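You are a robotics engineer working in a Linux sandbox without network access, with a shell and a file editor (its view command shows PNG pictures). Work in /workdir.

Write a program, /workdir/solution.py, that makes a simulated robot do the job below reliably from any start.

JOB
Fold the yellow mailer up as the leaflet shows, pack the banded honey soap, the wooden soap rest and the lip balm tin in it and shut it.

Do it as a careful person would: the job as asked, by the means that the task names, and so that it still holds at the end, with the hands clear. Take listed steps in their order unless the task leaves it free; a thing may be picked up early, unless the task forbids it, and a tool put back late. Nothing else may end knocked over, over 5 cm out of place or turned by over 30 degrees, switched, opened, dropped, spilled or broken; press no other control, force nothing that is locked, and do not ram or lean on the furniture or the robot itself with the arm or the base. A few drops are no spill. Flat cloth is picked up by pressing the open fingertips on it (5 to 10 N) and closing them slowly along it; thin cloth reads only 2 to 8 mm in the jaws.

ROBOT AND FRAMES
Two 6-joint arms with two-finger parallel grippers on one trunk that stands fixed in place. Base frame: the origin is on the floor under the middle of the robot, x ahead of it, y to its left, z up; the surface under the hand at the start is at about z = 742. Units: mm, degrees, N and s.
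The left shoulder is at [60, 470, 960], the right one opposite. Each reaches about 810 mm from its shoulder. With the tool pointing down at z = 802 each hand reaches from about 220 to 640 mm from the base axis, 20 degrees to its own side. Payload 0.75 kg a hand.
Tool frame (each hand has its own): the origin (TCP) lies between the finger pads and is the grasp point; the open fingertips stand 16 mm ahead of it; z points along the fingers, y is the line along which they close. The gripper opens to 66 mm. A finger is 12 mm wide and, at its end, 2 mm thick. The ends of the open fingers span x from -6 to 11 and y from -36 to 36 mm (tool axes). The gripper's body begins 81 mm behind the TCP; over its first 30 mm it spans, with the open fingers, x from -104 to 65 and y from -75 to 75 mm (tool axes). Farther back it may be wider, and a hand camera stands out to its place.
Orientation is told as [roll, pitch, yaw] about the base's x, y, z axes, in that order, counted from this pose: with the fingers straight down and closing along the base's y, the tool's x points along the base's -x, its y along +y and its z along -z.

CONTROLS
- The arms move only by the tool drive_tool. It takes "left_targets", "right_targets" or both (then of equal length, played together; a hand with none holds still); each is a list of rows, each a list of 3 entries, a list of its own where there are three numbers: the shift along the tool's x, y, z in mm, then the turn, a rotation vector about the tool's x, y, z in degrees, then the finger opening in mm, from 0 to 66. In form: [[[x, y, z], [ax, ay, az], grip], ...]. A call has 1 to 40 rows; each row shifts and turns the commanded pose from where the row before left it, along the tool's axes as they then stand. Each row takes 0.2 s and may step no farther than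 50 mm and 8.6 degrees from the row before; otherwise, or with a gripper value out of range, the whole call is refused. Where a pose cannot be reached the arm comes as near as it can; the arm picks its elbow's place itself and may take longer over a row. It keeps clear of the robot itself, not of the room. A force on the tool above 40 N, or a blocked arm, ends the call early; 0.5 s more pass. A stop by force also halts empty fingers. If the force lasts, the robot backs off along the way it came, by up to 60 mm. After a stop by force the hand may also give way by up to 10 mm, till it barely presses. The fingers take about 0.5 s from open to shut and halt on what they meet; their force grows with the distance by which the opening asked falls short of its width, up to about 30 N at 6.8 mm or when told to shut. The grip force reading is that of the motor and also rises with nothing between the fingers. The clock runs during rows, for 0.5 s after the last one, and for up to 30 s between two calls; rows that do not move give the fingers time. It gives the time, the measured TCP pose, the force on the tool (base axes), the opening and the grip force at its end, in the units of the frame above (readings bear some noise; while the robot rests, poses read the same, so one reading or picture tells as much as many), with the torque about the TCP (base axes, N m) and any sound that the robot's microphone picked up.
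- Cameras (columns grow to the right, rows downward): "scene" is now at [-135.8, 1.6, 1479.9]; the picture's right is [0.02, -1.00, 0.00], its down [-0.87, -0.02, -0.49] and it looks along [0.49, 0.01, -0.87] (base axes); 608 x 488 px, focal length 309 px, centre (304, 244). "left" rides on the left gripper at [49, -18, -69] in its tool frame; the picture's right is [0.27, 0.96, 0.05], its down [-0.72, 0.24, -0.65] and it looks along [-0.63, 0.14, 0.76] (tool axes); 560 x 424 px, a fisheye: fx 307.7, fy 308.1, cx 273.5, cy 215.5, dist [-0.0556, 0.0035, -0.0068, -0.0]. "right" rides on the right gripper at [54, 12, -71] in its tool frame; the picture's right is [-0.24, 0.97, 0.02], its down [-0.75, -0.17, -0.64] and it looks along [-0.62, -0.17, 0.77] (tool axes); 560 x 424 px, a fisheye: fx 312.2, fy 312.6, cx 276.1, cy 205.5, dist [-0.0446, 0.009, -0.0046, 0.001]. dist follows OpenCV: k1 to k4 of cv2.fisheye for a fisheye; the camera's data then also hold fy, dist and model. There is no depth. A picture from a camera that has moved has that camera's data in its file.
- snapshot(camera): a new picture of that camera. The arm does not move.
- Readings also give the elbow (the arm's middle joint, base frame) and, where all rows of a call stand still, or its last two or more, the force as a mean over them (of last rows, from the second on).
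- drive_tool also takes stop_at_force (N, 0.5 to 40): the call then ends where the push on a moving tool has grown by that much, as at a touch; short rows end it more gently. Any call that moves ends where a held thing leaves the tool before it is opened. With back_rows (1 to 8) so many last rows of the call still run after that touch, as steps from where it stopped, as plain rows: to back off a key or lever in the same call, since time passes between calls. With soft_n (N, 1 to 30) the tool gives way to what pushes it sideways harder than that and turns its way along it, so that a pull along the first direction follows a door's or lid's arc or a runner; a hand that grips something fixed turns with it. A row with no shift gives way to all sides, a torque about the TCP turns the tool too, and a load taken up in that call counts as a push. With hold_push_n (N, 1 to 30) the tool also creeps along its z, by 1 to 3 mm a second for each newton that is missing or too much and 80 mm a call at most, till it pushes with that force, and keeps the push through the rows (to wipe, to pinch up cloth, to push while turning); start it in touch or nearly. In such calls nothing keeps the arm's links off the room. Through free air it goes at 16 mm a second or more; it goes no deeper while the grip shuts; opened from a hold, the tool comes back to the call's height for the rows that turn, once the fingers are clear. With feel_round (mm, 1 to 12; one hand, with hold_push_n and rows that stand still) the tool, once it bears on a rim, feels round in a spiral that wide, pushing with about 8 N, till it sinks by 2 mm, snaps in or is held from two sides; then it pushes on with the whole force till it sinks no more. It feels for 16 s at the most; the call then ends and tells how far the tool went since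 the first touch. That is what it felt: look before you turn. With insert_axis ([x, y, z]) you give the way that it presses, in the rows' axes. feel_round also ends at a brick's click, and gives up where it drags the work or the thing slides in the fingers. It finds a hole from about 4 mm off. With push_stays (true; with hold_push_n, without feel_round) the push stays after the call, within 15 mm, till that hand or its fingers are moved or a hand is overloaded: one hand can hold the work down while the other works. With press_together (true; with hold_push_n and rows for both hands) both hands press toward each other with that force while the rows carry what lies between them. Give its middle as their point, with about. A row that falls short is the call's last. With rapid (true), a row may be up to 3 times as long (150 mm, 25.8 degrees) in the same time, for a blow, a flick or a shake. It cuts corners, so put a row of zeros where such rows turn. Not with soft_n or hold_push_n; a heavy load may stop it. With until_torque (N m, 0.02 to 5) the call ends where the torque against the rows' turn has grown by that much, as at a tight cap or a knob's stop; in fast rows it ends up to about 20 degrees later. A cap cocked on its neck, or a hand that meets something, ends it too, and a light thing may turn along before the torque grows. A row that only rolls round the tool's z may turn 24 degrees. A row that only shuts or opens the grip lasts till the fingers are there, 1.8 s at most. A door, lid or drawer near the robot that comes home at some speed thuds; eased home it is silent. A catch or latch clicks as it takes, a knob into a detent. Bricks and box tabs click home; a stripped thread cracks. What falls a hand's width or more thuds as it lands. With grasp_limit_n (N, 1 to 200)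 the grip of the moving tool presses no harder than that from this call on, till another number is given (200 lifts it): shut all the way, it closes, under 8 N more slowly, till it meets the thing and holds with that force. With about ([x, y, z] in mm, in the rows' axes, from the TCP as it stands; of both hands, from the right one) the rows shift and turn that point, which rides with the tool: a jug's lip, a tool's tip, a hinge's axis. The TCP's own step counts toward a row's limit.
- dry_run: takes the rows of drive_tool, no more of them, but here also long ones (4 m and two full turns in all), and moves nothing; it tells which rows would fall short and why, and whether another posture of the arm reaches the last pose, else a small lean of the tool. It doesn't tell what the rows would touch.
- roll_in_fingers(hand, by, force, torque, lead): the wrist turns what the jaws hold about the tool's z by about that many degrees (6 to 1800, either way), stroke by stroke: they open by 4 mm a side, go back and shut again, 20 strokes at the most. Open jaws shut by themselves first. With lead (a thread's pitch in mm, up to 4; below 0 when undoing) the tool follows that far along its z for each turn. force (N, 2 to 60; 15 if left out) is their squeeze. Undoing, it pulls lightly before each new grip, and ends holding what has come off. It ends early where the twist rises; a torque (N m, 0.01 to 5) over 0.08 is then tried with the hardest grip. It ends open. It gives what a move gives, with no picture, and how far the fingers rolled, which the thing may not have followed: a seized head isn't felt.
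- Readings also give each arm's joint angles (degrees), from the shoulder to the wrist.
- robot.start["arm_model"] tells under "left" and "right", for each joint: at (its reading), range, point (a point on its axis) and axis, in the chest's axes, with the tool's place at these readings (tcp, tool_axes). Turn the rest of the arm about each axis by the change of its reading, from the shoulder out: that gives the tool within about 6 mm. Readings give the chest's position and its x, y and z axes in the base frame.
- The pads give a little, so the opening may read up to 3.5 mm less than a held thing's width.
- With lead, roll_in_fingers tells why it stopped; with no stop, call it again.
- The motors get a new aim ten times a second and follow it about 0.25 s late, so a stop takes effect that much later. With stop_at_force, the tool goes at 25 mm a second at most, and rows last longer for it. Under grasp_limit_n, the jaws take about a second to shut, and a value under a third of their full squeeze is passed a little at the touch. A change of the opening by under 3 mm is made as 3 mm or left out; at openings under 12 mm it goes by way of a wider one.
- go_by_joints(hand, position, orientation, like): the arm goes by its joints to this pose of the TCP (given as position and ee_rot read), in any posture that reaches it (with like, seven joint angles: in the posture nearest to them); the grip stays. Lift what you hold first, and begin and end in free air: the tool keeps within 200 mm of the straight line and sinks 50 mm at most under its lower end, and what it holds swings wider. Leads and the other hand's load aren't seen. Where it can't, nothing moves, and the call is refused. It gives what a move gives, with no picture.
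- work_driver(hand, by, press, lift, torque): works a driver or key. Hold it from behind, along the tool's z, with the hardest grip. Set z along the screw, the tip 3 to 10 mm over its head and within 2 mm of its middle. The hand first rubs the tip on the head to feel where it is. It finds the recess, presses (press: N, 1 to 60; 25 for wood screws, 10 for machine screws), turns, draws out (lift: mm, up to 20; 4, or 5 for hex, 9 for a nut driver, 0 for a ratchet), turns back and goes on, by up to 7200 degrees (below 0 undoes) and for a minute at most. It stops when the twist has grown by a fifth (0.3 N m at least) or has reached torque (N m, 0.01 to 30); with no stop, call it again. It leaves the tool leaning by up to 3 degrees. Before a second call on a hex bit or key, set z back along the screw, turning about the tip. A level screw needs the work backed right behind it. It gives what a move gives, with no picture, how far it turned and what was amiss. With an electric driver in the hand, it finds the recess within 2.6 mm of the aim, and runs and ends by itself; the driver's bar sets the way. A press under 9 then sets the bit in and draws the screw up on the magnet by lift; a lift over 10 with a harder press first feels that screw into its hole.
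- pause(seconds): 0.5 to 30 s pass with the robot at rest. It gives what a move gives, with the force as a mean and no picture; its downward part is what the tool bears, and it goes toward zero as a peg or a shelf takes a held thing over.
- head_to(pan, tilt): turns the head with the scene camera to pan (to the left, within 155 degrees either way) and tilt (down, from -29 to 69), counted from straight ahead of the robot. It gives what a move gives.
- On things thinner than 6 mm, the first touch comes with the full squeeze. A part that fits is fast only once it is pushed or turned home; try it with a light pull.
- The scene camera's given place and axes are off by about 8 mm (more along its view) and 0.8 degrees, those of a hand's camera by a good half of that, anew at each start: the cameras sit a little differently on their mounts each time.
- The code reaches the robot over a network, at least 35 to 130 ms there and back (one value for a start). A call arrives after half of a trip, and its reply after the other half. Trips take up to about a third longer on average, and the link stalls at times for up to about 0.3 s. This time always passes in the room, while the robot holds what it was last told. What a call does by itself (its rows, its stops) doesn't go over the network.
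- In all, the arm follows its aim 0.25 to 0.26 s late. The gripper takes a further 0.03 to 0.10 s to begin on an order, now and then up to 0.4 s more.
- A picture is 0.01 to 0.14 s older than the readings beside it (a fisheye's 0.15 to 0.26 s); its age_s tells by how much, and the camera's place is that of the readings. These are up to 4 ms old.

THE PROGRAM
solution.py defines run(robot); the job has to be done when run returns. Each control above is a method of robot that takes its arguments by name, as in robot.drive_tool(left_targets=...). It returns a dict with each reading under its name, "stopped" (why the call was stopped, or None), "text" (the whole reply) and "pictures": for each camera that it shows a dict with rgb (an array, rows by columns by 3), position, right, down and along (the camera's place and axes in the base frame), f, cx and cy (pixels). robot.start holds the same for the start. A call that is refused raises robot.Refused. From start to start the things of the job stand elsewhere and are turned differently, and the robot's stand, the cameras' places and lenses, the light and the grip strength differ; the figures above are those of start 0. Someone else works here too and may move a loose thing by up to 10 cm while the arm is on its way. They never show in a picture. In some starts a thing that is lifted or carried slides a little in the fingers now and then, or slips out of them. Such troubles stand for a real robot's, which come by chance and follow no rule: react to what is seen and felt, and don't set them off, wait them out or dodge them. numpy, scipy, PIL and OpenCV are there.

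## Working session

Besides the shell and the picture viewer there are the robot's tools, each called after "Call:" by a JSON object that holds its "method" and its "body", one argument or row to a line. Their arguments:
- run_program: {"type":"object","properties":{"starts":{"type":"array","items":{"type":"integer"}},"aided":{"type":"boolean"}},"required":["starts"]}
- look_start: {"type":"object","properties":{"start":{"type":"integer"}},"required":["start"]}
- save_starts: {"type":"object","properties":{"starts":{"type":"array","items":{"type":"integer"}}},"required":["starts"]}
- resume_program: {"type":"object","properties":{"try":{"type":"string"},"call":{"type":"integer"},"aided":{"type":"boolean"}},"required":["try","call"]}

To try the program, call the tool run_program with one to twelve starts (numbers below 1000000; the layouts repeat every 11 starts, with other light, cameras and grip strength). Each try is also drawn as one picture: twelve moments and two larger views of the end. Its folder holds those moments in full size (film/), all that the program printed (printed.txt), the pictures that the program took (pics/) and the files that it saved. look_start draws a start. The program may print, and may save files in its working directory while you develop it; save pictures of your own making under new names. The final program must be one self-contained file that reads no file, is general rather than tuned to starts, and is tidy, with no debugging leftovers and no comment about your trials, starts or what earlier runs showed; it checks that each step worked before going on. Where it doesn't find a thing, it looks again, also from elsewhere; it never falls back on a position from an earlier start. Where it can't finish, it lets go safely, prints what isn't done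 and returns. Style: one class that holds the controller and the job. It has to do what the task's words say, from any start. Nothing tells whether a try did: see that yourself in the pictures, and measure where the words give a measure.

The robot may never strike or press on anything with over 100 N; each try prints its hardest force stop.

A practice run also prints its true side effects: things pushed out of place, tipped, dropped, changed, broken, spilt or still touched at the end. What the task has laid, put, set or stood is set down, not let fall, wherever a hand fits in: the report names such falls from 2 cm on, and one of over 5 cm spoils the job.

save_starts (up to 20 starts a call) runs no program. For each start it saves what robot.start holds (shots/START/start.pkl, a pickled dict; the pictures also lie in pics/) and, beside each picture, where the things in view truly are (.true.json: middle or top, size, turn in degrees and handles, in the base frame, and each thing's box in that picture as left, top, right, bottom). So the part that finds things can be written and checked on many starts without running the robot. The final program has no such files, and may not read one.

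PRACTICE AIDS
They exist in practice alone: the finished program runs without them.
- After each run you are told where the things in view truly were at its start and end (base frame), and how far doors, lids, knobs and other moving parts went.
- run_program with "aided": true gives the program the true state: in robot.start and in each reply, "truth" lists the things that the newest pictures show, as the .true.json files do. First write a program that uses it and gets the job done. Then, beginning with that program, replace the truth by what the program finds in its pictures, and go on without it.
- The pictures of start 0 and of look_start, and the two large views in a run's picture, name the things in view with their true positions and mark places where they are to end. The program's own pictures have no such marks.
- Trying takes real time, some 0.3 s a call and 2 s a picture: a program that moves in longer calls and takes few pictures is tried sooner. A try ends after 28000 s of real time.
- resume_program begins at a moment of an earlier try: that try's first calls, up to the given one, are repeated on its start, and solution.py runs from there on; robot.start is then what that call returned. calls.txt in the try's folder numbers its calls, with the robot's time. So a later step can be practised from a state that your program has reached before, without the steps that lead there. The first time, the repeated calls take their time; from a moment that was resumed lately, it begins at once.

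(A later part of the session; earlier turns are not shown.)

```bash
cd /workdir && cat src/k_job.py && cat src/a_head.py
```

```text
    # ------------------------------------------------------------------ the job

    def step(self, what, act, done, check_first=False):
        """Does a step, again if need be, till it is seen to be done."""
        if check_first and done():
            return
        for _ in range(TRIES):
            try:
                act()
                self.aside(*HANDS)
            except Hindered as trouble:
                print(f"While {what}: {trouble}.")
                self.let_go_safely()
            if done():
                return
            print(f"Not right yet after {what}.")
        raise Unfinished(what + " did not work")

    def let_go_safely(self):
        for hand in filter(self.holding, HANDS):
            with suppress(Hindered):
                self.move(hand, dict(tip=np.r_[self.tip(hand)[0][:2], self.origin[2] + 3]), step=4, stop_at_force=12)
            self.move(hand, dict(grip=66, wait=3))
        self.back_off()
        self.aside(*HANDS)

    def fold(self, act, crease, least, expected):
        """Folds a crease till it rests at the least angle or more. expected tells how the creases it moves should come to rest."""
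        def done():
            self.folds.update(expected)
            self.locate(*HANDS, worked=tuple(expected))
            if self.folds[crease] >= next(enough) and self.agreed > 0.5:
                return True
            if not self.packed:
                self.make_room()
                self.aside(*HANDS)
            return False
        enough = iter(np.linspace(least, least - 6, TRIES))
        self.step("folding the " + crease, act, done)

    def in_place(self):
        self.aside(*HANDS)
        self.locate(*HANDS)
        return np.abs(self.origin[:2] - self.home).max() < 7 and abs(self.yaw) < 2.5

    def lay_out(self):
        """Measures the blank and draws it to where both arms can work on it."""
        self.overview()
        self.touch_blank()
        self.let_go(*HANDS)
        self.survey()
        self.home = np.array([272 + self.size[1] / 2 + self.size[2], 0.0])
        self.make_room()
        self.step("drawing the blank into place", self.drag_blank, self.in_place, check_first=True)
        self.survey()
        self.step("drawing the blank into place", self.drag_blank, self.in_place, check_first=True)
        self.home[0] = 380

    def back_wall(self):
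        self.fold(self.raise_back, "back wall", 40, {"back wall": 58, "front wall": 58})
        self.loose = {"front wall", "back wall"}

    def front_wall(self):
        ears = [hand + " front ear" for hand in HANDS]
        self.fold(self.raise_front, "front wall", 83.5, {"front wall": 85, **dict.fromkeys(ears, -30)})
        self.folds.update(dict.fromkeys(ears, min(self.folds[ear] for ear in ears)))

    def back_ear(self, hand):
        def act():
            self.hold(OTHER[hand], self.size[1] / 2 - 27, 42, (0, 12, 90), 14, via=(-25, 0, 100))
            self.locate(hand)
            self.fold_back_ear(hand)
            self.let_go(OTHER[hand])
        self.fold(act, hand + " back ear", 75, {hand + " back ear": 92})
        self.folds[hand + " back ear"] = 92

    def front_ear(self, hand):
        def act():
            self.hold_front_wall(OTHER[hand], 75)
            self.locate(hand)
            self.fold_front_ear(hand)
            self.unhand(OTHER[hand])
        self.fold(act, hand + " front ear", 75, {hand + " front ear": 92})
        self.folds[hand + " front ear"] = 92

    def outer_wall(self, hand):
        self.fold(partial(self.raise_side, hand), hand + " outer wall", 30, {hand + " outer wall": 45, "front wall": 88})
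        self.loose |= {hand + " outer wall", hand + " wall top"}

    def inner_wall(self, hand):
        holder, creases = OTHER[hand], [hand + part for part in SIDE_CREASES]

        def act():
            if holder + " outer wall" not in self.loose:
                self.hold_front_wall(holder, 88)
            else:
                if not 85 <= self.folds["front wall"] <= 91:
                    self.hold_front_wall(holder, 90 if self.folds["front wall"] < 85 else 86)
                    self.unhand(holder)
                    self.aside(holder)
                    self.locate(*HANDS, worked=["front wall"])
                self.draw_back_wall(holder)
                self.folds["back wall"] = 90
            self.locate(hand)
            self.roll_side(hand)
            self.lock_side(hand)
            self.unhand(*HANDS)
            self.aside(*HANDS)
            if stands():
                self.press_wall_top(hand)

        def stands():
            self.loose -= set(creases)
            self.folds.update(dict.fromkeys(creases, 90))
            self.locate(*HANDS, worked=creases[:1])
            return self.folds[creases[0]] > 82

        def done():
            if stands() and self.clicks >= clicks + 2:
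                self.folds[creases[0]] = 90
                return True
            self.loose |= set(creases[:2])
            self.folds.update(dict.fromkeys(creases[1:], 0))
            self.locate(*HANDS, worked=creases[1:])
            return False
        clicks = self.clicks
        self.step(f"locking the {hand} side wall", act, done)

    def contents(self, name):
        self.loose = {"lid"}
        self.folds.update({"front wall": 90, "back wall": 90})
        before = self.interior()[1]
        self.step("packing the " + name, partial(self.pack, name), partial(self.lies_inside, name, before))

    def wing(self, hand):
        def act():
            self.hold_lid(OTHER[hand])
            self.locate(hand)
            self.fold_wing(hand)
            self.unhand(OTHER[hand])
        self.fold(act, hand + " lid wing", 90, {hand + " lid wing": 98})

    def tuck_flap(self):
        def act():
            self.hold_side("right")
            self.locate("left")
            self.bend_tuck("left")
            self.let_go("right", rise=30, out=50)
        self.fold(act, "tuck flap", 30, {"tuck flap": 52})

    def lid(self):
        def act():
            if self.folds["lid"] < 70:
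                self.hold_side("right")
                self.locate("left")
                self.tuck_in("left")
            else:
                above = self.on_lid("left", 70, 0)
                self.move("left", dict(above, tip=above["tip"] + 50 * UP), free=True)
            self.press_lid("left")

        def done():
            self.move_both({hand: [self.lookout(hand, 45), dict(wait=10)] for hand in HANDS}, step=20, free=True)
            self.folds.update({"lid": 90, "tuck flap": 90})
            self.locate(*HANDS, worked=["lid"])
            self.aside(*HANDS)
            if self.folds["lid"] > 86 and self.agreed > 0.6:
                return True
            self.locate(*HANDS, worked=["tuck flap", "lid", "tuck flap"])
            return False
        self.step("shutting the lid", act, done)

    def stages(self):
        """The job in the leaflet's order."""
        yield "lay the blank out", self.lay_out
        yield "raise the back wall", self.back_wall
        yield "raise the front wall", self.front_wall
        for hand in HANDS[::-1]:
            yield f"fold in the {hand} back ear", partial(self.back_ear, hand)
            yield f"fold in the {hand} front ear", partial(self.front_ear, hand)
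        for hand in HANDS[::-1]:
            yield f"raise the {hand} side", partial(self.outer_wall, hand)
        for hand in HANDS:
            yield f"lock the {hand} side", partial(self.inner_wall, hand)
        for name in THINGS:
            yield f"pack the {name}", partial(self.contents, name)
        for hand in HANDS:
            yield f"fold the {hand} wing", partial(self.wing, hand)
        yield "fold the tuck flap", self.tuck_flap
        yield "shut the lid", self.lid

    def run(self):
        stages = list(self.stages())
        try:
            while stages:
                stages[0][1]()
                del stages[0]
        except (Unfinished, self.robot.Refused) as trouble:
            with suppress(Unfinished, self.robot.Refused):
                self.let_go_safely()
            print(f"Stopped: {trouble}. Not done: {', '.join(what for what, _ in stages)}.")


def run(robot):
    MailerJob(robot).run()
"""Folds a roll-end mailer from its flat blank, packs three things in it and shuts it."""
import re
from contextlib import suppress
from functools import partial
from itertools import product

import cv2
import numpy as np
from scipy.ndimage import map_coordinates
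from scipy.optimize import least_squares
from scipy.spatial import cKDTree

HANDS = ("left", "right")
SIDE = {"left": 1.0, "right": -1.0}
OTHER = {"left": "right", "right": "left"}
TOOL_DOWN = np.diag([-1.0, 1.0, -1.0])
UP = np.array([0.0, 0.0, 1.0])

# The arm, in mm: shoulder, upper arm, forearm, wrist to TCP, and the fingertips in the tool frame.
SHOULDER = np.array([60.0, 470.0, 960.0])
UPPER_ARM = np.array([59.55, 0.0, 300.0])
FOREARM = 300.0
HAND = 199.7
TIP = np.array([2.5, 0.0, 16.0])
JOINT_LOW = np.array([-175.0, -104.0, 2.0, -175.0, -105.0, -175.0])
JOINT_HIGH = np.array([175.0, 71.0, 178.0, 175.0, 126.0, 175.0])

JOINT_SLACK = np.array([0.08, 0.78, 0.42, 0.3, 0.3, 0.25])  # degrees that friction holds each joint back
JOINT_SPRING = np.array([1.1, 4.0, 3.7, 1.3, 1.8, 0.2])  # N m per degree

# The usual length, width and height of the things to pack, and the mat's colour.
SOAP, REST, TIN = "banded honey soap", "wooden soap rest", "lip balm tin"
THINGS = {SOAP: (74.0, 52.0, 21.5), REST: (84.0, 55.0, 17.0), TIN: (47.5, 47.5, 18.0)}
MAT = np.array([85.0, 112.0, 100.0])

TRIES = 4  # of each step
GAZES = ((3, 55), (25, 55), (-20, 55), (3, 40))  # the head's pan and tilt

CARD = 3.0
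SIDE_CREASES = (" outer wall", " wall top", " inner wall")
CREASES = ("front wall", "back wall", "lid", "tuck flap") + tuple(
    f"{side} {part}" for side in HANDS
    for part in ("front ear", "back ear", "outer wall", "wall top", "inner wall", "lid wing"))


def cos(degrees):
    return np.cos(np.radians(degrees))


def sin(degrees):
    return np.sin(np.radians(degrees))


def turn(axis, degrees):
    """Rotation matrix about the x (0), y (1) or z (2) axis."""
    c, s = cos(degrees), sin(degrees)
    i, j = (axis + 1) % 3, (axis + 2) % 3
    m = np.eye(3)
    m[i, i], m[i, j], m[j, i], m[j, j] = c, -s, s, c
    return m


def from_rotvec(degrees):
    return cv2.Rodrigues(np.radians(np.asarray(degrees, float)))[0]


def to_rotvec(matrix):
    axis = np.array([matrix[2, 1] - matrix[1, 2], matrix[0, 2] - matrix[2, 0], matrix[1, 0] - matrix[0, 1]]) / 2
    sine, cosine = np.linalg.norm(axis), (np.trace(matrix) - 1) / 2
    if cosine < -0.99:
        return np.degrees(cv2.Rodrigues(np.ascontiguousarray(matrix))[0].ravel())
    return np.degrees(axis * (np.arctan2(sine, cosine) / sine if sine > 1e-12 else 1.0))


def unit(v):
    v = np.asarray(v, float)
    return v / (np.linalg.norm(v, axis=-1, keepdims=True) + 1e-12)


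def damped(errors, scale):
    """Errors for a fit, with those well over the scale counting for little."""
    return np.sign(errors) * scale * np.sqrt(np.log1p((errors / scale) ** 2))


class Unfinished(Exception):
    """A step of the job could not be done."""


class Hindered(Unfinished):
    """A move was cut short; the step may be tried again."""


class MailerJob:
    """The controller of the two arms and the job that they do."""

    def __init__(self, robot):
        self.robot = robot
        self.reading = robot.start
        self.zero = {h: np.zeros(6) for h in HANDS}
        self.mount = {c: np.zeros(6) for c in HANDS + ("scene",)}
        self.command = {h: self.read_joints(h) for h in HANDS}
        self.aim = {h: self.read_joints(h) for h in HANDS}
        self.sag = {h: np.array([0.0, -0.6, 0.2, 0.0, 0.0, 0.0]) for h in HANDS}
        self.drag = {h: np.zeros(6) for h in HANDS}
        self.push = {h: np.zeros(3) for h in HANDS}
        self.grip = {h: 66.0 for h in HANDS}
        self.origin = np.array([350.0, 0.0, 742.0])
        self.yaw = 0.0
        self.home = np.array([380.0, 0.0])
        self.size = np.array([200.0, 108.0, 57.0])
        self.folds = dict.fromkeys(CREASES, 0.0)
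        self.touches = []
        self.clicks = 0
        self.loose = set()
        self.agreed = 0.0
        self.model = self.make_model()
        self.gaze = GAZES[0]
        self.packed = {}
```

```bash
cd /workdir && cat src/b_kin.py && cat src/c_move.py
```

```text
    # ------------------------------------------------------------------ kinematics

    @staticmethod
    def forward(hand, q):
        """TCP position and tool axes at these joint angles."""
        upper = turn(2, q[0]) @ turn(1, q[1])
        fore = upper @ turn(1, q[2])
        axes = fore @ turn(2, q[3]) @ turn(1, q[4]) @ turn(2, q[5])
        return SHOULDER * [1, SIDE[hand], 1] + upper @ UPPER_ARM + fore[:, 2] * FOREARM + axes[:, 2] * HAND, axes

    @staticmethod
    def inverse(hand, position, axes, near):
        """Joint angles of a TCP pose, elbow up and the wrist nearest to the posture given.

        With the tool pointing about down its roll is not counted, so that a wide roll does not flip the wrist."""
        w = position - axes[:, 2] * HAND - SHOULDER * [1, SIDE[hand], 1]
        upper, span = np.linalg.norm(UPPER_ARM), np.linalg.norm(w)
        crank = np.arctan2(UPPER_ARM[0], UPPER_ARM[2])
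        bend = np.arccos(np.clip((span ** 2 - upper ** 2 - FOREARM ** 2) / (2 * upper * FOREARM), -1, 1))
        lean = np.arctan2(np.hypot(w[0], w[1]), w[2]) - np.arctan2(FOREARM * np.sin(bend), upper + FOREARM * np.cos(bend))
        arm = np.degrees([np.arctan2(w[1], w[0]), lean - crank, bend + crank])
        m = (turn(2, arm[0]) @ turn(1, arm[1] + arm[2])).T @ axes
        wrist = np.degrees([np.arctan2(m[1, 2], m[0, 2]), np.arccos(np.clip(m[2, 2], -1, 1)), np.arctan2(m[2, 1], -m[2, 0])])
        flipped = (wrist * [1, -1, 1] + [360, 180, 360]) % 360 - 180
        counted = 2 if axes[2, 2] < -0.95 else 3
        return np.r_[arm, min((wrist, flipped), key=lambda c: np.abs(c - near[3:])[:counted].sum())]

    def read_pose(self, hand):
        roll, pitch, yaw = self.reading[hand + "_ee_rot"]
        return np.array(self.reading[hand + "_position"]), turn(2, yaw) @ turn(1, pitch) @ turn(0, roll) @ TOOL_DOWN

    def read_joints(self, hand):
        """The motors' joint angles, with the same sense of turning for both arms."""
        told = np.delete(self.reading[hand + "_joint angles"], 2) * np.where([1, 0, 0, 1, 0, 1], -SIDE[hand], 1)
        return self.inverse(hand, *self.read_pose(hand), told)

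    def tip(self, hand):
        """Where the middle of the fingertips truly is, and the true tool axes."""
        position, axes = self.forward(hand, self.read_joints(hand) + self.zero[hand])
        return position + axes @ TIP, axes

    def lowest(self, hand, q):
        """True height of the lowest corner of the shut fingertips at these motor angles."""
        position, axes = self.forward(hand, q + self.zero[hand])
        return (position + axes @ TIP)[2] - np.abs(axes[2, :2]) @ [5.0, 1.5]

    def jacobian(self, hand, q):
        """Motion of the fingertips in mm per radian of each joint."""
        def tips(angles):
            position, axes = self.forward(hand, angles)
            return position + axes @ TIP
        return np.degrees([(tips(q + step) - tips(q)) / 0.01 for step in 0.01 * np.eye(6)]).T

    def joints_for(self, hand, tip, axes, near=None):
        """Motor angles that truly bring the fingertips to this pose."""
        near = np.array([0, 0, 0, 0, 60.0, 0]) if near is None else near
        return self.inverse(hand, tip - axes @ TIP, axes, near) - self.zero[hand]

    def aimed(self, hand):
        position, axes = self.forward(hand, self.aim[hand] + self.zero[hand])
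        return position + axes @ TIP, axes

    def stretch(self, hand, tip, axes):
        """Distance from the shoulder to the wrist at this pose."""
        return np.linalg.norm(tip - axes @ TIP - axes[:, 2] * HAND - SHOULDER * [1, SIDE[hand], 1])

    # ------------------------------------------------------------------ motion

    def send(self, plans, **options):
        """Plays motor angles and openings, row by row."""
        plans = {hand: self.short_rows(hand, plan) for hand, plan in plans.items()}
        first, count = 0, max(len(plan) for plan in plans.values())
        while first < count:
            targets = {}
            for hand, plan in plans.items():
                position, axes = self.forward(hand, self.command[hand])
                rows = []
                for k in range(first, min(first + 40, count)):
                    self.command[hand], self.grip[hand] = plan[min(k, len(plan) - 1)]
                    to, to_axes = self.forward(hand, self.command[hand])
                    rows.append([(axes.T @ (to - position)).tolist(), to_rotvec(axes.T @ to_axes).tolist(), float(self.grip[hand])])
                    position, axes = to, to_axes
                targets[hand + "_targets"] = rows
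            self.reading = self.robot.drive_tool(**targets, **options)
            self.clicks += self.reading["text"].count("click")
            first += 40
            if self.reading["stopped"] or "out of reach" in self.reading["text"]:
                idle = {hand: [(self.command[hand], self.grip[hand])] for hand in HANDS if hand not in plans}
                self.command = {hand: self.read_joints(hand) for hand in HANDS}
                harmless = re.search(r"row (\d+).*held thing left", self.reading["text"])
                if not harmless:
                    self.aim, self.push = dict(self.command), {hand: np.zeros(3) for hand in HANDS}
                    raise Hindered("a hand was stopped on its way")
                if idle:
                    self.send(idle)
                first += int(harmless.group(1)) - 41
                return self.send({hand: plan[min(first, len(plan) - 1):] for hand, plan in plans.items()}, **options)

    def short_rows(self, hand, plan):
        """The plan, with rows put in where one would step too far."""
        rows, last = [], self.command[hand]
        for q, grip in plan:
            (position, axes), (to, to_axes) = self.forward(hand, last), self.forward(hand, q)
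            parts = int(max(np.linalg.norm(to - position) / 44, np.linalg.norm(to_rotvec(axes.T @ to_axes)) / 7)) + 1
            rows += [(last + (q - last) * (k + 1) / parts, grip) for k in range(parts)]
            last = q
        return rows

    def within_reach(self, hand, tip, axes):
        """These tool axes, with the wrist leant toward the arm as far as the arm's length calls for."""
        away = unit(tip - SHOULDER * [1, SIDE[hand], 1] - 250 * UP)
        while axes[:, 2] @ away < 0.99 and (self.stretch(hand, tip, axes) > 588 or self.joints_for(hand, tip, axes)[1] > 66):
            axes = from_rotvec(0.4 * unit(np.cross(axes[:, 2], away))) @ axes
        return axes

    def motor_aim(self, hand):
        """What to ask of the motors so that the soft joints come to the aim and push as wanted."""
        q = self.aim[hand] + self.sag[hand] + JOINT_SLACK * self.drag[hand]
        if self.push[hand].any():
            q = q + self.jacobian(hand, self.aim[hand]).T @ self.push[hand] / 1000 / JOINT_SPRING
        return np.clip(q, JOINT_LOW, JOINT_HIGH)

    def plan(self, hand, stations, step):
        """Rows through the stations: dicts with any of tip, axes, grip, push, step and wait."""
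        rows, grip = [], self.grip[hand]
        for station in stations:
            start, (tip, axes), push = self.aim[hand], self.aimed(hand), self.push[hand]
            to = station.get("tip", tip)
            to_axes = self.within_reach(hand, to, station.get("axes", axes))
            to_push = np.asarray(station.get("push", np.zeros(3) if "tip" in station else push), float)
            grip = station.get("grip", grip)
            swing = to_rotvec(axes.T @ to_axes)
            end = self.joints_for(hand, to, to_axes, start * [1, 1, 1, 0, 0, 0.5] + [0, 0, 0, 0, 60, 0])
            wide = np.linalg.norm(swing) > 40 or np.abs(end - start)[3:].max() > 60
            turning = np.abs(end - start)[3:].sum() * 0.7 + np.abs(end - start)[:3].max() * 0.5 if wide else 0
            turning = max(turning, np.linalg.norm(swing))
            count = int(max(1, np.ceil(np.linalg.norm(to - tip) / station.get("step", step)), np.ceil(turning / 6)))
            for share in np.arange(1, count + 1) / count:
                if wide:
                    near = start + share * (end - start)
                    now = self.forward(hand, near + self.zero[hand])[1]
                else:
                    near, now = self.aim[hand], axes @ from_rotvec(share * swing)
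                point = tip + share * (to - tip)
                q = self.joints_for(hand, point, self.within_reach(hand, point, now), near)
                self.drag[hand] = np.clip(self.drag[hand] + (q - self.aim[hand]) / 0.12, -1, 1)
                self.aim[hand], self.push[hand] = q, push + share * (to_push - push)
                rows.append((self.motor_aim(hand), grip))
            rows += [rows[-1]] * station.get("wait", 0)
        return rows

    def move_both(self, stations, step=30.0, free=False, **options):
        """Takes each hand through its stations. After a move in free air the joints' sag is learnt."""
        self.send({hand: self.plan(hand, path, step) for hand, path in stations.items()}, **options)
        if free:
            for hand in stations:
                self.sag[hand] = self.sag[hand] + 0.6 * np.clip(self.aim[hand] - self.read_joints(hand), -0.8, 0.8)

    def move(self, hand, *stations, step=30.0, free=False, **options):
        self.move_both({hand: stations}, step, free, **options)

    def dwell(self, seconds):
        self.reading = self.robot.pause(seconds=seconds)

    def miss(self, hand):
        return self.tip(hand)[0] - self.aimed(hand)[0]

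    def settle(self, hand, within=1.5):
        """Corrects the hand in free air until it is where it was sent."""
        for _ in range(3):
            if np.linalg.norm(self.miss(hand)) < within:
                break
            error = self.aim[hand] - self.read_joints(hand)
            self.drag[hand] = np.where(np.abs(error) > 0.07, np.sign(error), self.drag[hand] * 0.5)
            self.send({hand: [(self.motor_aim(hand), self.grip[hand])]})
            self.sag[hand] = self.sag[hand] + 0.6 * np.clip(self.aim[hand] - self.read_joints(hand), -0.8, 0.8)

    @staticmethod
    def attitude(hand, ahead, inward, spin, back=0.0):
        """Tool axes: turned by spin about the vertical, the tips swung ahead and inward, then all tilted back.

        The angles are those of the left hand; the right hand gets their mirror image."""
        side = SIDE[hand]
        return turn(1, back) @ from_rotvec([-inward * side, -ahead, 0]) @ turn(2, spin * side) @ TOOL_DOWN

    def in_room(self, point):
        """From the mailer's frame (to its back, to its left, up; from the table under its middle) to the base frame."""
        return self.origin + np.asarray(point, float) @ turn(2, self.yaw).T

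    def in_mailer(self, point):
        return (point - self.origin) @ turn(2, self.yaw)

    def at(self, hand, point, attitude, jaw=0.0, push=(0, 0, 0), **more):
        """A station in the mailer's frame, mirrored for the right hand.

        jaw picks the point between the fingertips that is meant, in mm along their line of closing."""
        mirror = np.array([1, SIDE[hand], 1])
        axes = turn(2, self.yaw) @ self.attitude(hand, *attitude)
        point = self.in_room(mirror * point)
        axes = self.within_reach(hand, point - axes[:, 1] * jaw * SIDE[hand], axes)
        tip = point - axes[:, 1] * jaw * SIDE[hand]
        return dict(tip=tip, axes=axes, push=turn(2, self.yaw) @ (mirror * push), **more)

    def parked(self, hand):
        return dict(tip=np.array([290.0, 370.0 * SIDE[hand], 1030.0]), axes=self.attitude(hand, 0, 0, -45))

    def lookout(self, hand, height=165.0):
        """The hand's place at its own side, from which its camera sees the mailer."""
        tip = np.array([335.0, 265 * SIDE[hand] + 0.8 * self.origin[1], self.origin[2] + height])
        return dict(tip=tip, axes=self.attitude(hand, 5, 25, -75))

    def aside(self, *hands):
        """Lifts hands over the work and takes them to their lookouts."""
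        paths = {h: [dict(tip=self.aimed(h)[0] + 30 * UP), self.lookout(h), dict(grip=66, wait=2)] for h in hands}
        self.move_both(paths, step=40, free=True)

    def park(self):
        self.move_both({h: [dict(tip=np.r_[self.aimed(h)[0][:2], 1030.0]), self.parked(h)] for h in HANDS}, step=40, free=True)

    def go_by_joints(self, hand, tip, axes):
        q = self.joints_for(hand, tip, axes)
        position, axes = self.forward(hand, q)
        m = axes @ TOOL_DOWN
        angles = np.degrees([np.arctan2(m[2, 1], m[2, 2]), -np.arcsin(m[2, 0]), np.arctan2(m[1, 0], m[0, 0])])
        like = np.insert(q * np.where([1, 0, 0, 1, 0, 1], -SIDE[hand], 1), 2, 0)
        self.reading = self.robot.go_by_joints(hand=hand, position=position.tolist(), orientation=angles.tolist(), like=like.tolist())
        self.command[hand] = self.aim[hand] = self.read_joints(hand)

    def back_off(self):
        """After a move was cut short: lets go of the card and brings both hands to their lookouts in their usual posture."""
        for hand in HANDS:
            with suppress(Hindered):
                self.move(hand, dict(tip=self.tip(hand)[0], grip=max(self.grip[hand], 24), wait=2))
        for hand in sorted(HANDS, key=lambda h: -self.tip(h)[0][2]):
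            lookout = self.lookout(hand)
            above = self.tip(hand)[0] + (8, 0, 100)
            for tip in (above, np.r_[lookout["tip"][:2], max(above[2], lookout["tip"][2] + 50)]):
                with suppress(Hindered):
                    self.move(hand, dict(tip=tip), step=12)
            with suppress(self.robot.Refused):
                self.go_by_joints(hand, lookout["tip"] + 50 * UP, lookout["axes"])
```

```bash
cd /workdir && cat src/e_locate.py && cat src/d_see.py
```

```text
    # ------------------------------------------------------------------ the mailer as it is folded

    def edges(self, view, frames):
        """The panels' edges in a picture: which face bounds each, its pixel and outward normal, whether it shows and stands free."""
        pose = self.camera_pose(view)
        points, along, out, normal = self.outline(frames)
        rays, far = unit(points - pose[0]), np.linalg.norm(points - pose[0], axis=1)
        across = unit(np.cross(along, rays))
        across *= np.sign((across * out).sum(1) + 1e-9)[:, None]
        face = np.sign((across * normal).sum(1))[:, None] * CARD / 2
        pixels = self.project(view, points + face * normal, pose)
        outward = unit(self.project(view, points + face * normal + across, pose) - pixels)
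        shows = (self.first_hit(frames, pose[0], rays) > far - 4) & (self.model["length"] > 0)
        free = shows & np.isinf(self.first_hit(frames, pose[0], unit(points + 4 * across - pose[0])))
        return face, pixels, outward, shows, free

    def cover(self, views, state):
        """How much card, less background, the mailer would cover in the pictures, in square mm."""
        points, total = self.outline(self.frames(state))[0], 0.0
        for view in views:
            canvas = np.zeros(view["card"].shape, np.uint8)
            pixels = np.round(8 * self.project(view, points, view["pose"])).astype(np.int32)
            for corners in np.split(pixels, np.flatnonzero(np.diff(self.model["panel"])) + 1):
                cv2.fillPoly(canvas, [corners], 1, shift=3)
            covered = canvas.view(bool)
            total += view["scale"] ** 2 * (np.count_nonzero(covered & view["card"]) - np.count_nonzero(covered & view["clear"]))
        return total

    def on_lines(self, views, state):
        """How well the edges within the outline lie on the dull lines of the cut card and on changes of shade, in mm of edge."""
        frames, total = self.frames(state), 0.0
        points = self.outline(frames)[0]
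        for view in views:
            _, _, outward, shows, _ = self.edges(view, frames)
            pixels, step = self.project(view, points[shows], view["pose"]), outward[shows] * (1 + 2 / view["scale"])
            inner, middle, outer = (self.sample(view["shade"], pixels + k * step) for k in (-1, 0, 1))
            contrast = (inner + outer) / 2 - middle + 0.3 * np.abs(inner - outer)
            within = self.sample(view["card"], pixels - 1.5 * step) * self.sample(view["card"], pixels + 1.5 * step)
            total += self.model["length"][shows] @ (within * (np.tanh(np.maximum(contrast, 0) / 0.3) - 0.2))
        return total

    def scan(self, views, state, name, angles, weight):
        """The state with this crease at the best of these angles. weight tells how much the covered area counts."""
        mask = np.arange(len(state)) == 3 + CREASES.index(name)
        return max((np.where(mask, angle, state) for angle in angles),
                   key=lambda s: self.on_lines(views, s) + (weight and weight * self.cover(views, s)))

    def match_edges(self, view, state, reach):
        """Seeks the step from card to background across the edges that stand free, up to reach pixels away."""
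        face, pixels, outward, _, free = self.edges(view, self.frames(state))
        found, pixels = self.seek_step(view, pixels, outward, reach, "clear")
        return face, free.sum(), (found & free, pixels, outward)

    def fit(self, views, state, loose):
        """Fits the mailer's place and its loose creases to the free edges. Also gives the share of them that agree."""
        index, first = [0, 1, 2] + [3 + CREASES.index(name) for name in loose], state
        state = state.copy()

        def misses(p):
            state[index] = p
            points, _, _, normal = self.outline(self.frames(state))
            return np.concatenate([self.rim_errors(view, match, points + face * normal, view["pose"])
                                   for view, (face, _, match) in zip(views, matches)])
        for reach in (10, 6, 4):
            matches = [self.match_edges(view, state, round(reach / view["scale"]) + 1) for view in views]
            best = least_squares(lambda p: np.r_[damped(misses(p), reach / 5), (p - first[index]) / 10], state[index], max_nfev=8)
            left = misses(best.x)
        return state, np.count_nonzero(np.abs(left) < 2) / max(sum(free for _, free, _ in matches), 1)

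    def search(self, views, state, loose):
        """Climbs to the state that covers the card best."""
        moves = np.eye(len(state))[[0, 1, 2] + [3 + CREASES.index(name) for name in loose if name in ("back wall", "lid")]]
        moves[2] /= 3
        best = self.cover(views, state)
        for size in (24, 12, 6, 3):
            for _ in range(12):
                before = best
                for move in np.vstack([moves, -moves]) * size:
                    score = self.cover(views, state + move)
                    if score > best + 30:
                        best, state = score, state + move
                if best == before:
                    break
        return state

    def interpret(self, views, worked):
        """Takes the mailer's place and folds from pictures. The creases that were worked on may stand at any angle."""
        for view in views:
            view["pose"] = self.camera_pose(view)
            view["scale"] = np.linalg.norm(view["pose"][0] - self.origin) / view["f"]
        held = set() if len(views) > 2 else {"front wall"}
        loose = [name for name in CREASES if name in self.loose - held or name in worked]
        state = self.search(views, self.state(), loose)
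        state = self.fit(views, state, [name for name in loose if name in CREASES[:3]])[0]
        for name in worked:
            angles = np.arange(-60 if "ear" in name else 0, 92 if "wall" in name or name == "lid" else 112, 5)
            stands_out = name in ("lid", "tuck flap") or "outer" in name
            state = self.scan(views, state, name, angles, 2 if stands_out else 0.1)
        state, agreed = self.fit(views, state, loose)
        if "front wall" in worked and state[3] > 82:
            state = self.scan(views, state, "front wall", np.arange(81, 97), 0)
        self.adopt(state)
        return agreed

    def locate(self, *hands, worked=()):
        """Looks where the mailer is and how it is folded, with the head's camera and those of these hands."""
        before = self.state()
        for gaze in GAZES[1:] + (self.gaze,):
            views = [self.look(camera) for camera in ("scene",) + hands]
            self.agreed = self.interpret(views, worked)
            if self.agreed < 0.4:
                places = [np.r_[x, y, yaw, before[3:]]
                          for x in range(260, 561, 50) for y in range(-250, 251, 50) for yaw in range(-60, 61, 20)]
                self.adopt(max(places, key=partial(self.cover, views)))
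                self.interpret(views, ())
            moved = np.linalg.norm(self.origin[:2] - before[:2]) > 15
            if self.agreed < 0.6 or moved:
                self.agreed = self.interpret(views, worked)
            if self.agreed > 0.3:
                if moved and len(hands) < 2:
                    raise Hindered("the mailer is not where the hand was to hold it")
                return views[0]
            self.adopt(before)
            self.turn_head(gaze)
        raise Hindered("the mailer was lost from sight")


    # ------------------------------------------------------------------ cameras

    def look(self, camera):
        """A new picture, with the arms' angles and with how yellow each pixel is."""
        return self.prepare(camera, self.robot.snapshot(camera=camera)["pictures"][camera])

    def prepare(self, camera, picture):
        view = dict(picture, camera=camera, joints={h: self.read_joints(h) for h in HANDS})
        left, _, right = np.linalg.svd(np.stack([view["right"], view["down"], view["along"]], 1))
        place, axes = np.array(view["position"], float), left @ right
        if camera != "scene":
            position, tool = self.read_pose(camera)
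            place, axes = tool.T @ (place - position), tool.T @ axes
        view["seat"] = place, axes
        view["colour"] = colour = self.balanced(view)
        red, green, blue = cv2.split(cv2.GaussianBlur(colour, (0, 0), 1.0))
        view["yellow"] = colour[..., 0] - colour[..., 2]
        view["card"] = (red - blue > np.minimum(0.22 * (red + blue + 20), 42)) & (green - blue > 0.4 * (red - blue))
        view["mat"] = (green > 1.12 * red) & (green > 0.45 * MAT[1]) & ~view["card"]
        view["clear"] = view["mat"] | ((green > 0.8 * MAT[1]) & ~view["card"])
        view["shade"] = np.log(np.maximum(cv2.GaussianBlur(colour[..., 0] + view["yellow"], (0, 0), 0.6), 0) + 20)
        return view

    def balanced(self, view):
        """The picture with the camera's brightness and colour cast taken out, going by the mat where it has least glare."""
        x, y = np.meshgrid(np.arange(220, 620, 8.0), np.arange(-420, 560, 8.0))
        pixels = self.project(view, np.stack([x, y, np.full_like(x, self.origin[2])], -1))
        table = cv2.remap(cv2.blur(view["rgb"], (5, 5)), pixels.astype(np.float32), None, cv2.INTER_LINEAR).reshape(-1, 3).astype(float)
        table = table[(table[:, 2] > 0.62 * table[:, :2].max(1)) & (table[:, 1] > 25)]
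        if len(table) < 50:
            return view["rgb"].astype(np.float32)
        greenness = (table[:, 1] - table[:, 0]) / (table[:, 1] + 30)
        mat = np.median(table[greenness >= np.median(greenness)], 0)
        return (view["rgb"] * (MAT / np.maximum(mat, 1))).astype(np.float32)

    def camera_pose(self, view):
        camera = view["camera"]
        place = view["seat"][0] + self.mount[camera][:3]
        axes = from_rotvec(self.mount[camera][3:]) @ view["seat"][1]
        if camera == "scene":
            return place, axes
        position, tool = self.forward(camera, view["joints"][camera] + self.zero[camera])
        return position + tool @ place, tool @ axes

    def project(self, view, points, pose=None):
        place, axes = pose or self.camera_pose(view)
        p = (points - place) @ axes
        if "dist" in view:
            radius = np.hypot(p[..., 0], p[..., 1]) + 1e-9
            angle = np.minimum(np.arctan2(radius, p[..., 2]), 1.4)
            scale = angle * np.polyval(np.r_[view["dist"][::-1], 1], angle ** 2) / radius
        else:
            scale = 1 / np.maximum(p[..., 2], 1)
        return np.stack([view["cx"] + view["f"] * scale * p[..., 0],
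                         view["cy"] + view.get("fy", view["f"]) * scale * p[..., 1]], -1)

    @staticmethod
    def sample(image, pixels, outside=0.0):
        return map_coordinates(np.asarray(image, np.float32), [pixels[..., 1], pixels[..., 0]], order=1, cval=outside)

    # ------------------------------------------------------------------ the flat blank

    def rim(self, size):
        """Points along the straight stretches of the flat blank's outline, and their outward normals."""
        c = self.cut(size)
        a, b, h = c["a"], c["b"], c["h"]
        wall, ear, wing = a + h, b - 3 + c["ear"], c["lid_b"] + c["wing"]
        lid, inner = wall + c["lid"], b + h + c["top"] + c["inner"]
        tuck = lid + c["tuck"]
        stretches = [
            (-wall, 14, -wall, b - 8, 12), (1.7 - wall, b - 3, 3.3 - wall, ear - 29, 3),
            (4.3 - wall, ear - 26, 17 - wall, ear - 2, 3), (20 - wall, ear, -a - 9, ear, 5),
            (2.6 - a, b + h + 4, 5.2 - a, inner - 3, 8), (-0.3 * a, inner, 0.3 * a, inner, 6),
            (a - 5.2, inner - 3, a - 2.6, b + h + 4, 8), (a + 9, ear, wall - 20, ear, 5),
            (wall - 17, ear - 2, wall - 4.3, ear - 26, 3), (wall + 0.92 * a, wing, lid - 27, wing, 5),
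            (lid - 23, wing - 2, lid - 6.4, b - 10, 7), (lid + 3, c["tuck_b"], tuck - 24, c["tuck_b"], 4),
            (tuck, c["tuck_b"] - 24, tuck, 0, 10)]
        points, normals = [], []
        for u0, v0, u1, v1, count in stretches:
            share = (np.arange(count)[:, None] + 0.5) / count
            points.append([u0, v0, CARD] + share * [u1 - u0, v1 - v0, 0])
            normals.append(np.tile(unit([v0 - v1, u1 - u0, 0]), (count, 1)))
        points, normals = np.vstack(points), np.vstack(normals)
        return np.vstack([points, points * [1, -1, 1]]), np.vstack([normals, normals * [1, -1, 1]])

    def match_rim(self, view, reach, pose=None):
        """Seeks the step from card to mat across each point of the outline, up to reach pixels away."""
        points, normals = self.rim(self.size)
        pixels = self.project(view, self.in_room(points), pose)
        along = unit(self.project(view, self.in_room(points + np.cross(normals, UP)), pose) - pixels)
        out = np.stack([-along[:, 1], along[:, 0]], 1)
        out *= np.sign(((self.project(view, self.in_room(points + normals), pose) - pixels) * out).sum(1))[:, None]
        return (*self.seek_step(view, pixels, out, reach, "mat"), out)

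    def seek_step(self, view, pixels, out, reach, beyond):
        """Seeks where the card ends along each line through these pixels. Gives which were found, and where."""
        offsets = np.arange(-reach - 6, reach + 6.01, 0.5)
        line = pixels[:, None] + offsets[None, :, None] * out[:, None]
        yellow = self.sample(view["yellow"], line)
        drop = (yellow[:, 10:-14] - yellow[:, 14:-10]) * (
            (self.sample(view[beyond], line)[:, 24:] > 0.5) & (self.sample(view["card"], line)[:, 5:-19] > 0.5))
        best, index = drop.argmax(1), np.arange(len(pixels))
        found = (drop[index, best] > 15) & (best > 0) & (best < drop.shape[1] - 1)
        flank = yellow[index[:, None], best[:, None] + np.arange(6, 19)]
        shift = (((flank - flank[:, -1:]) / np.maximum(flank[:, :1] - flank[:, -1:], 1)).sum(1) - 6.5) / 2
        return found, pixels + out * (offsets[best + 12] + np.clip(shift, -2, 2))[:, None]

    def rim_errors(self, view, match, points, pose=None):
        found, pixels, out = match
        return ((self.project(view, points[found], pose) - pixels[found]) * out[found]).sum(1)

    def find_blank(self, view):
        """Finds the flat blank in the scene picture. Gives the share of its outline that was seen."""
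        x, y = np.meshgrid(np.arange(-100, 1000, 4.0), np.arange(-700, 700, 4.0), indexing="ij")
        pixels = self.project(view, np.stack([x, y, np.full_like(x, self.origin[2])], -1))
        card = self.sample(view["card"], pixels) - self.sample(view["mat"], pixels)
        points, normals = self.rim(self.size)
        best = -np.inf
        for yaw in range(-180, 180, 4):
            pattern = np.zeros((161, 161), np.float32)
            for depth in (-30, -20, -10, 10, 20):
                cells = np.round((points + depth * normals) @ turn(2, yaw).T / 4).astype(int) + 80
                np.add.at(pattern, (cells[:, 0], cells[:, 1]), -np.sign(depth))
            _, score, _, (column, row) = cv2.minMaxLoc(cv2.matchTemplate(card, pattern, cv2.TM_CCORR))
            if score > best:
                best, self.yaw = score, float(yaw)
                self.origin = np.array([x[row + 80, 0], y[0, column + 80], self.origin[2]])
        usual = self.size.copy()
        for reach in (10, 6, 4, 2):
            match = self.match_rim(view, reach)

            def errors(p):
                self.origin, self.yaw, self.size = np.r_[p[:2], self.origin[2]], p[2], p[3:]
                return np.r_[self.rim_errors(view, match, self.in_room(self.rim(self.size)[0])), (p[3:] - usual) / 20]
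            errors(least_squares(errors, np.r_[self.origin[:2], self.yaw, self.size], loss="soft_l1", f_scale=reach / 6).x)
        return match[0].mean()

    def align_camera(self, view):
        """The pose of a hand's camera from the blank's outline alone, or None."""
        place, axes = self.camera_pose(view)
        points, normals = self.rim(self.size)
        inside = self.in_room(np.vstack([points - 4 * normals, points - 12 * normals]))
        outside = self.in_room(np.vstack([points + 4 * normals, points + 12 * normals]))
        card, mat = (np.pad(view[k], 100) for k in ("card", "mat"))
        shifts = np.stack(np.meshgrid(np.arange(-60, 61, 4), np.arange(-60, 61, 4)), -1).reshape(-1, 1, 2)
        guesses = []
        for roll in range(-8, 9, 2):
            pose = place, axes @ turn(2, roll)
            hits = True
            for image, where in ((card, inside), (mat, outside)):
                cells = np.clip(np.round(self.project(view, where, pose)).astype(int) + shifts + 100, 0,
                                np.array(card.shape[::-1]) - 1)
                hits = hits & image[cells[..., 1], cells[..., 0]]
            score = hits.sum(1)
            dx, dy = np.degrees(shifts[score.argmax(), 0] / view["f"])
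            guesses.append((score.max(), to_rotvec(turn(2, roll) @ from_rotvec([dy, -dx, 0]))))
        results, rim = [], self.in_room(points)

        def posed(p):
            return place + p[:3], axes @ from_rotvec(p[3:])
        for _, swing in sorted(guesses, key=lambda g: -g[0])[:3]:
            p = np.r_[np.zeros(3), swing]
            for reach in (20, 12, 6, 3):
                match = self.match_rim(view, reach, posed(p))
                p = least_squares(lambda p: np.r_[self.rim_errors(view, match, rim, posed(p)), p[:3] / 20, p[3:] / 8],
                                  p, loss="cauchy", f_scale=reach / 5, max_nfev=12).x
            results.append(((np.abs(self.rim_errors(view, match, rim, posed(p))) < 1).sum(), posed(p)))
        agreed, pose = max(results, key=lambda r: r[0])
        return pose if agreed >= 35 else None

    def adjust(self, views, matches):
        """Fits the blank, the joints' zeros and the cameras' seats to all pictures of the outline."""
        cameras = HANDS + ("scene",)
        spread = np.r_[[1.0, 0.6, 0.6, 3, 3, 3] * 2, [5, 5, 5, 0.4, 0.4, 0.4] * 2, [8, 8, 10, 0.8, 0.8, 0.8]]

        def errors(p):
            self.origin, self.yaw, self.size = p[:3], p[3], p[4:7]
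            self.zero = dict(zip(HANDS, p[7:19].reshape(2, 6)))
            self.mount = dict(zip(cameras, p[19:].reshape(3, 6)))
            rim = self.in_room(self.rim(self.size)[0])
            seen = np.concatenate([self.rim_errors(v, m, rim) for v, m in zip(views, matches)])
            felt = [self.lowest(hand, q) - self.origin[2] - CARD for hand, q in self.touches]
            return np.r_[np.sign(seen) * np.sqrt(2 * np.sqrt(1 + seen ** 2) - 2), 6 * np.array(felt), 1.5 * p[7:] / spread]
        start = np.concatenate([self.origin, [self.yaw], self.size] + [self.zero[h] for h in HANDS]
                               + [self.mount[c] for c in cameras])
        return np.median(np.abs(errors(least_squares(errors, start, x_scale="jac", max_nfev=30).x)))

    def turn_head(self, gaze):
        self.robot.head_to(pan=gaze[0], tilt=gaze[1])
        self.dwell(0.5)

    def overview(self):
        """Finds the flat blank with the head's camera, the hands out of the way."""
        self.park()
        for self.gaze in GAZES:
            self.turn_head(self.gaze)
            scene = self.look("scene")
            if self.find_blank(scene) > 0.5:
                return scene
        raise Unfinished("the flat mailer was not found")

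    def views_of_blank(self, hand):
        """Pictures of the blank from several postures of an arm, each with the outline that was found in it."""
        stands = [((-20, 110, 200), (-10, -10, -90)), ((30, 190, 90), (0, 35, -90)), ((90, 70, 110), (5, 5, -170)),
                  ((-60, 90, 110), (25, 0, -40)), ((-50, 80, 130), (-15, 25, 0)), ((0, 20, 140), (0, 15, 75)),
                  ((-45, 265, 165), (5, 25, -75))]
        for offset, attitude in stands:
            tip, axes = self.origin + np.array(offset) * [1, SIDE[hand], 1], self.attitude(hand, *attitude)
            tip[0] = np.clip(tip[0], 300, 470)
            while self.stretch(hand, tip, axes) > 580:
                tip[1] += 5 * SIDE[hand]
            self.move(hand, dict(tip=tip, axes=axes, grip=66, wait=2), step=40, free=True)
            view = self.look(hand)
            pose = self.align_camera(view)
            if pose:
                yield view, self.match_rim(view, 2, pose)
        self.move(hand, self.parked(hand), step=40, free=True)

    def survey(self):
        """Measures the blank and, from pictures of it, how far each arm and camera is from its readings."""
        for _ in range(3):
            scene = self.overview()
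            seen = [list(self.views_of_blank(hand)) for hand in HANDS]
            match = self.match_rim(scene, 2)
            unmoved = self.match_rim(self.look("scene"), 2)[0].sum() > 0.85 * match[0].sum()
            if unmoved and min(map(len, seen)) >= 4:
                views, matches = zip((scene, match), *seen[0], *seen[1])
                self.adjust(views, matches)
                if self.adjust(views, [self.match_rim(v, 4) for v in views]) < 1:
                    self.model = self.make_model()
                    return
        raise Unfinished("the blank could not be measured")
```

```bash
cd /workdir && ls runs | tail -15 && for s in 130 131; do echo == $s; cut -c1-330 runs/082_start$s/calls.txt | head -30; cat runs/082_start$s/printed.txt; done
```

```text
081_start1004
081_start1055
081_start120
081_start127
082_start128
082_start129
082_start130
082_start131
082_start132
082_start133
082_start134
082_start135
082_start136
082_start137
082_start138
== 130
1 3.8 s drive_tool
2 5.0 s head_to
3 6.0 s pause
4 6.1 s snapshot
5 11.2 s drive_tool
6 11.9 s drive_tool
7 12.7 s drive_tool
8 13.5 s drive_tool
9 14.2 s drive_tool
10 15.0 s drive_tool
11 15.8 s drive_tool
12 16.6 s drive_tool
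13 17.4 s drive_tool
14 18.2 s drive_tool
15 19.3 s drive_tool
16 20.4 s drive_tool
17 21.6 s drive_tool
18 24.0 s drive_tool
19 28.2 s drive_tool
20 30.2 s go_by_joints
21 32.6 s drive_tool
22 36.0 s drive_tool
23 38.3 s go_by_joints
24 40.5 s drive_tool
Stopped: a hand was stopped on its way. Not done: lay the blank out, raise the back wall, raise the front wall, fold in the right back ear, fold in the right front ear, fold in the left back ear, fold in the left front ear, raise the right side, raise the left side, lock the left side, lock the right side, pack the banded honey soap, pack the wooden soap rest, pack the lip balm tin, fold the left wing, fold the right wing, fold the tuck flap, shut the lid.
== 131
1 4.0 s drive_tool
2 5.3 s head_to
3 6.4 s pause
4 6.5 s snapshot
5 11.7 s drive_tool
6 12.5 s drive_tool
7 13.3 s drive_tool
8 14.2 s drive_tool
9 15.0 s drive_tool
10 15.8 s drive_tool
11 16.7 s drive_tool
12 17.5 s drive_tool
13 18.3 s drive_tool
14 19.1 s drive_tool
15 20.3 s drive_tool
16 21.6 s drive_tool
17 22.8 s drive_tool
18 25.2 s drive_tool
19 29.5 s drive_tool
20 31.5 s go_by_joints
21 33.9 s drive_tool
22 37.4 s drive_tool
23 39.5 s go_by_joints
24 41.7 s drive_tool
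Stopped: a hand was stopped on its way. Not done: lay the blank out, raise the back wall, raise the front wall, fold in the right back ear, fold in the right front ear, fold in the left back ear, fold in the left front ear, raise the right side, raise the left side, lock the left side, lock the right side, pack the banded honey soap, pack the wooden soap rest, pack the lip balm tin, fold the left wing, fold the right wing, fold the tuck flap, shut the lid.
```

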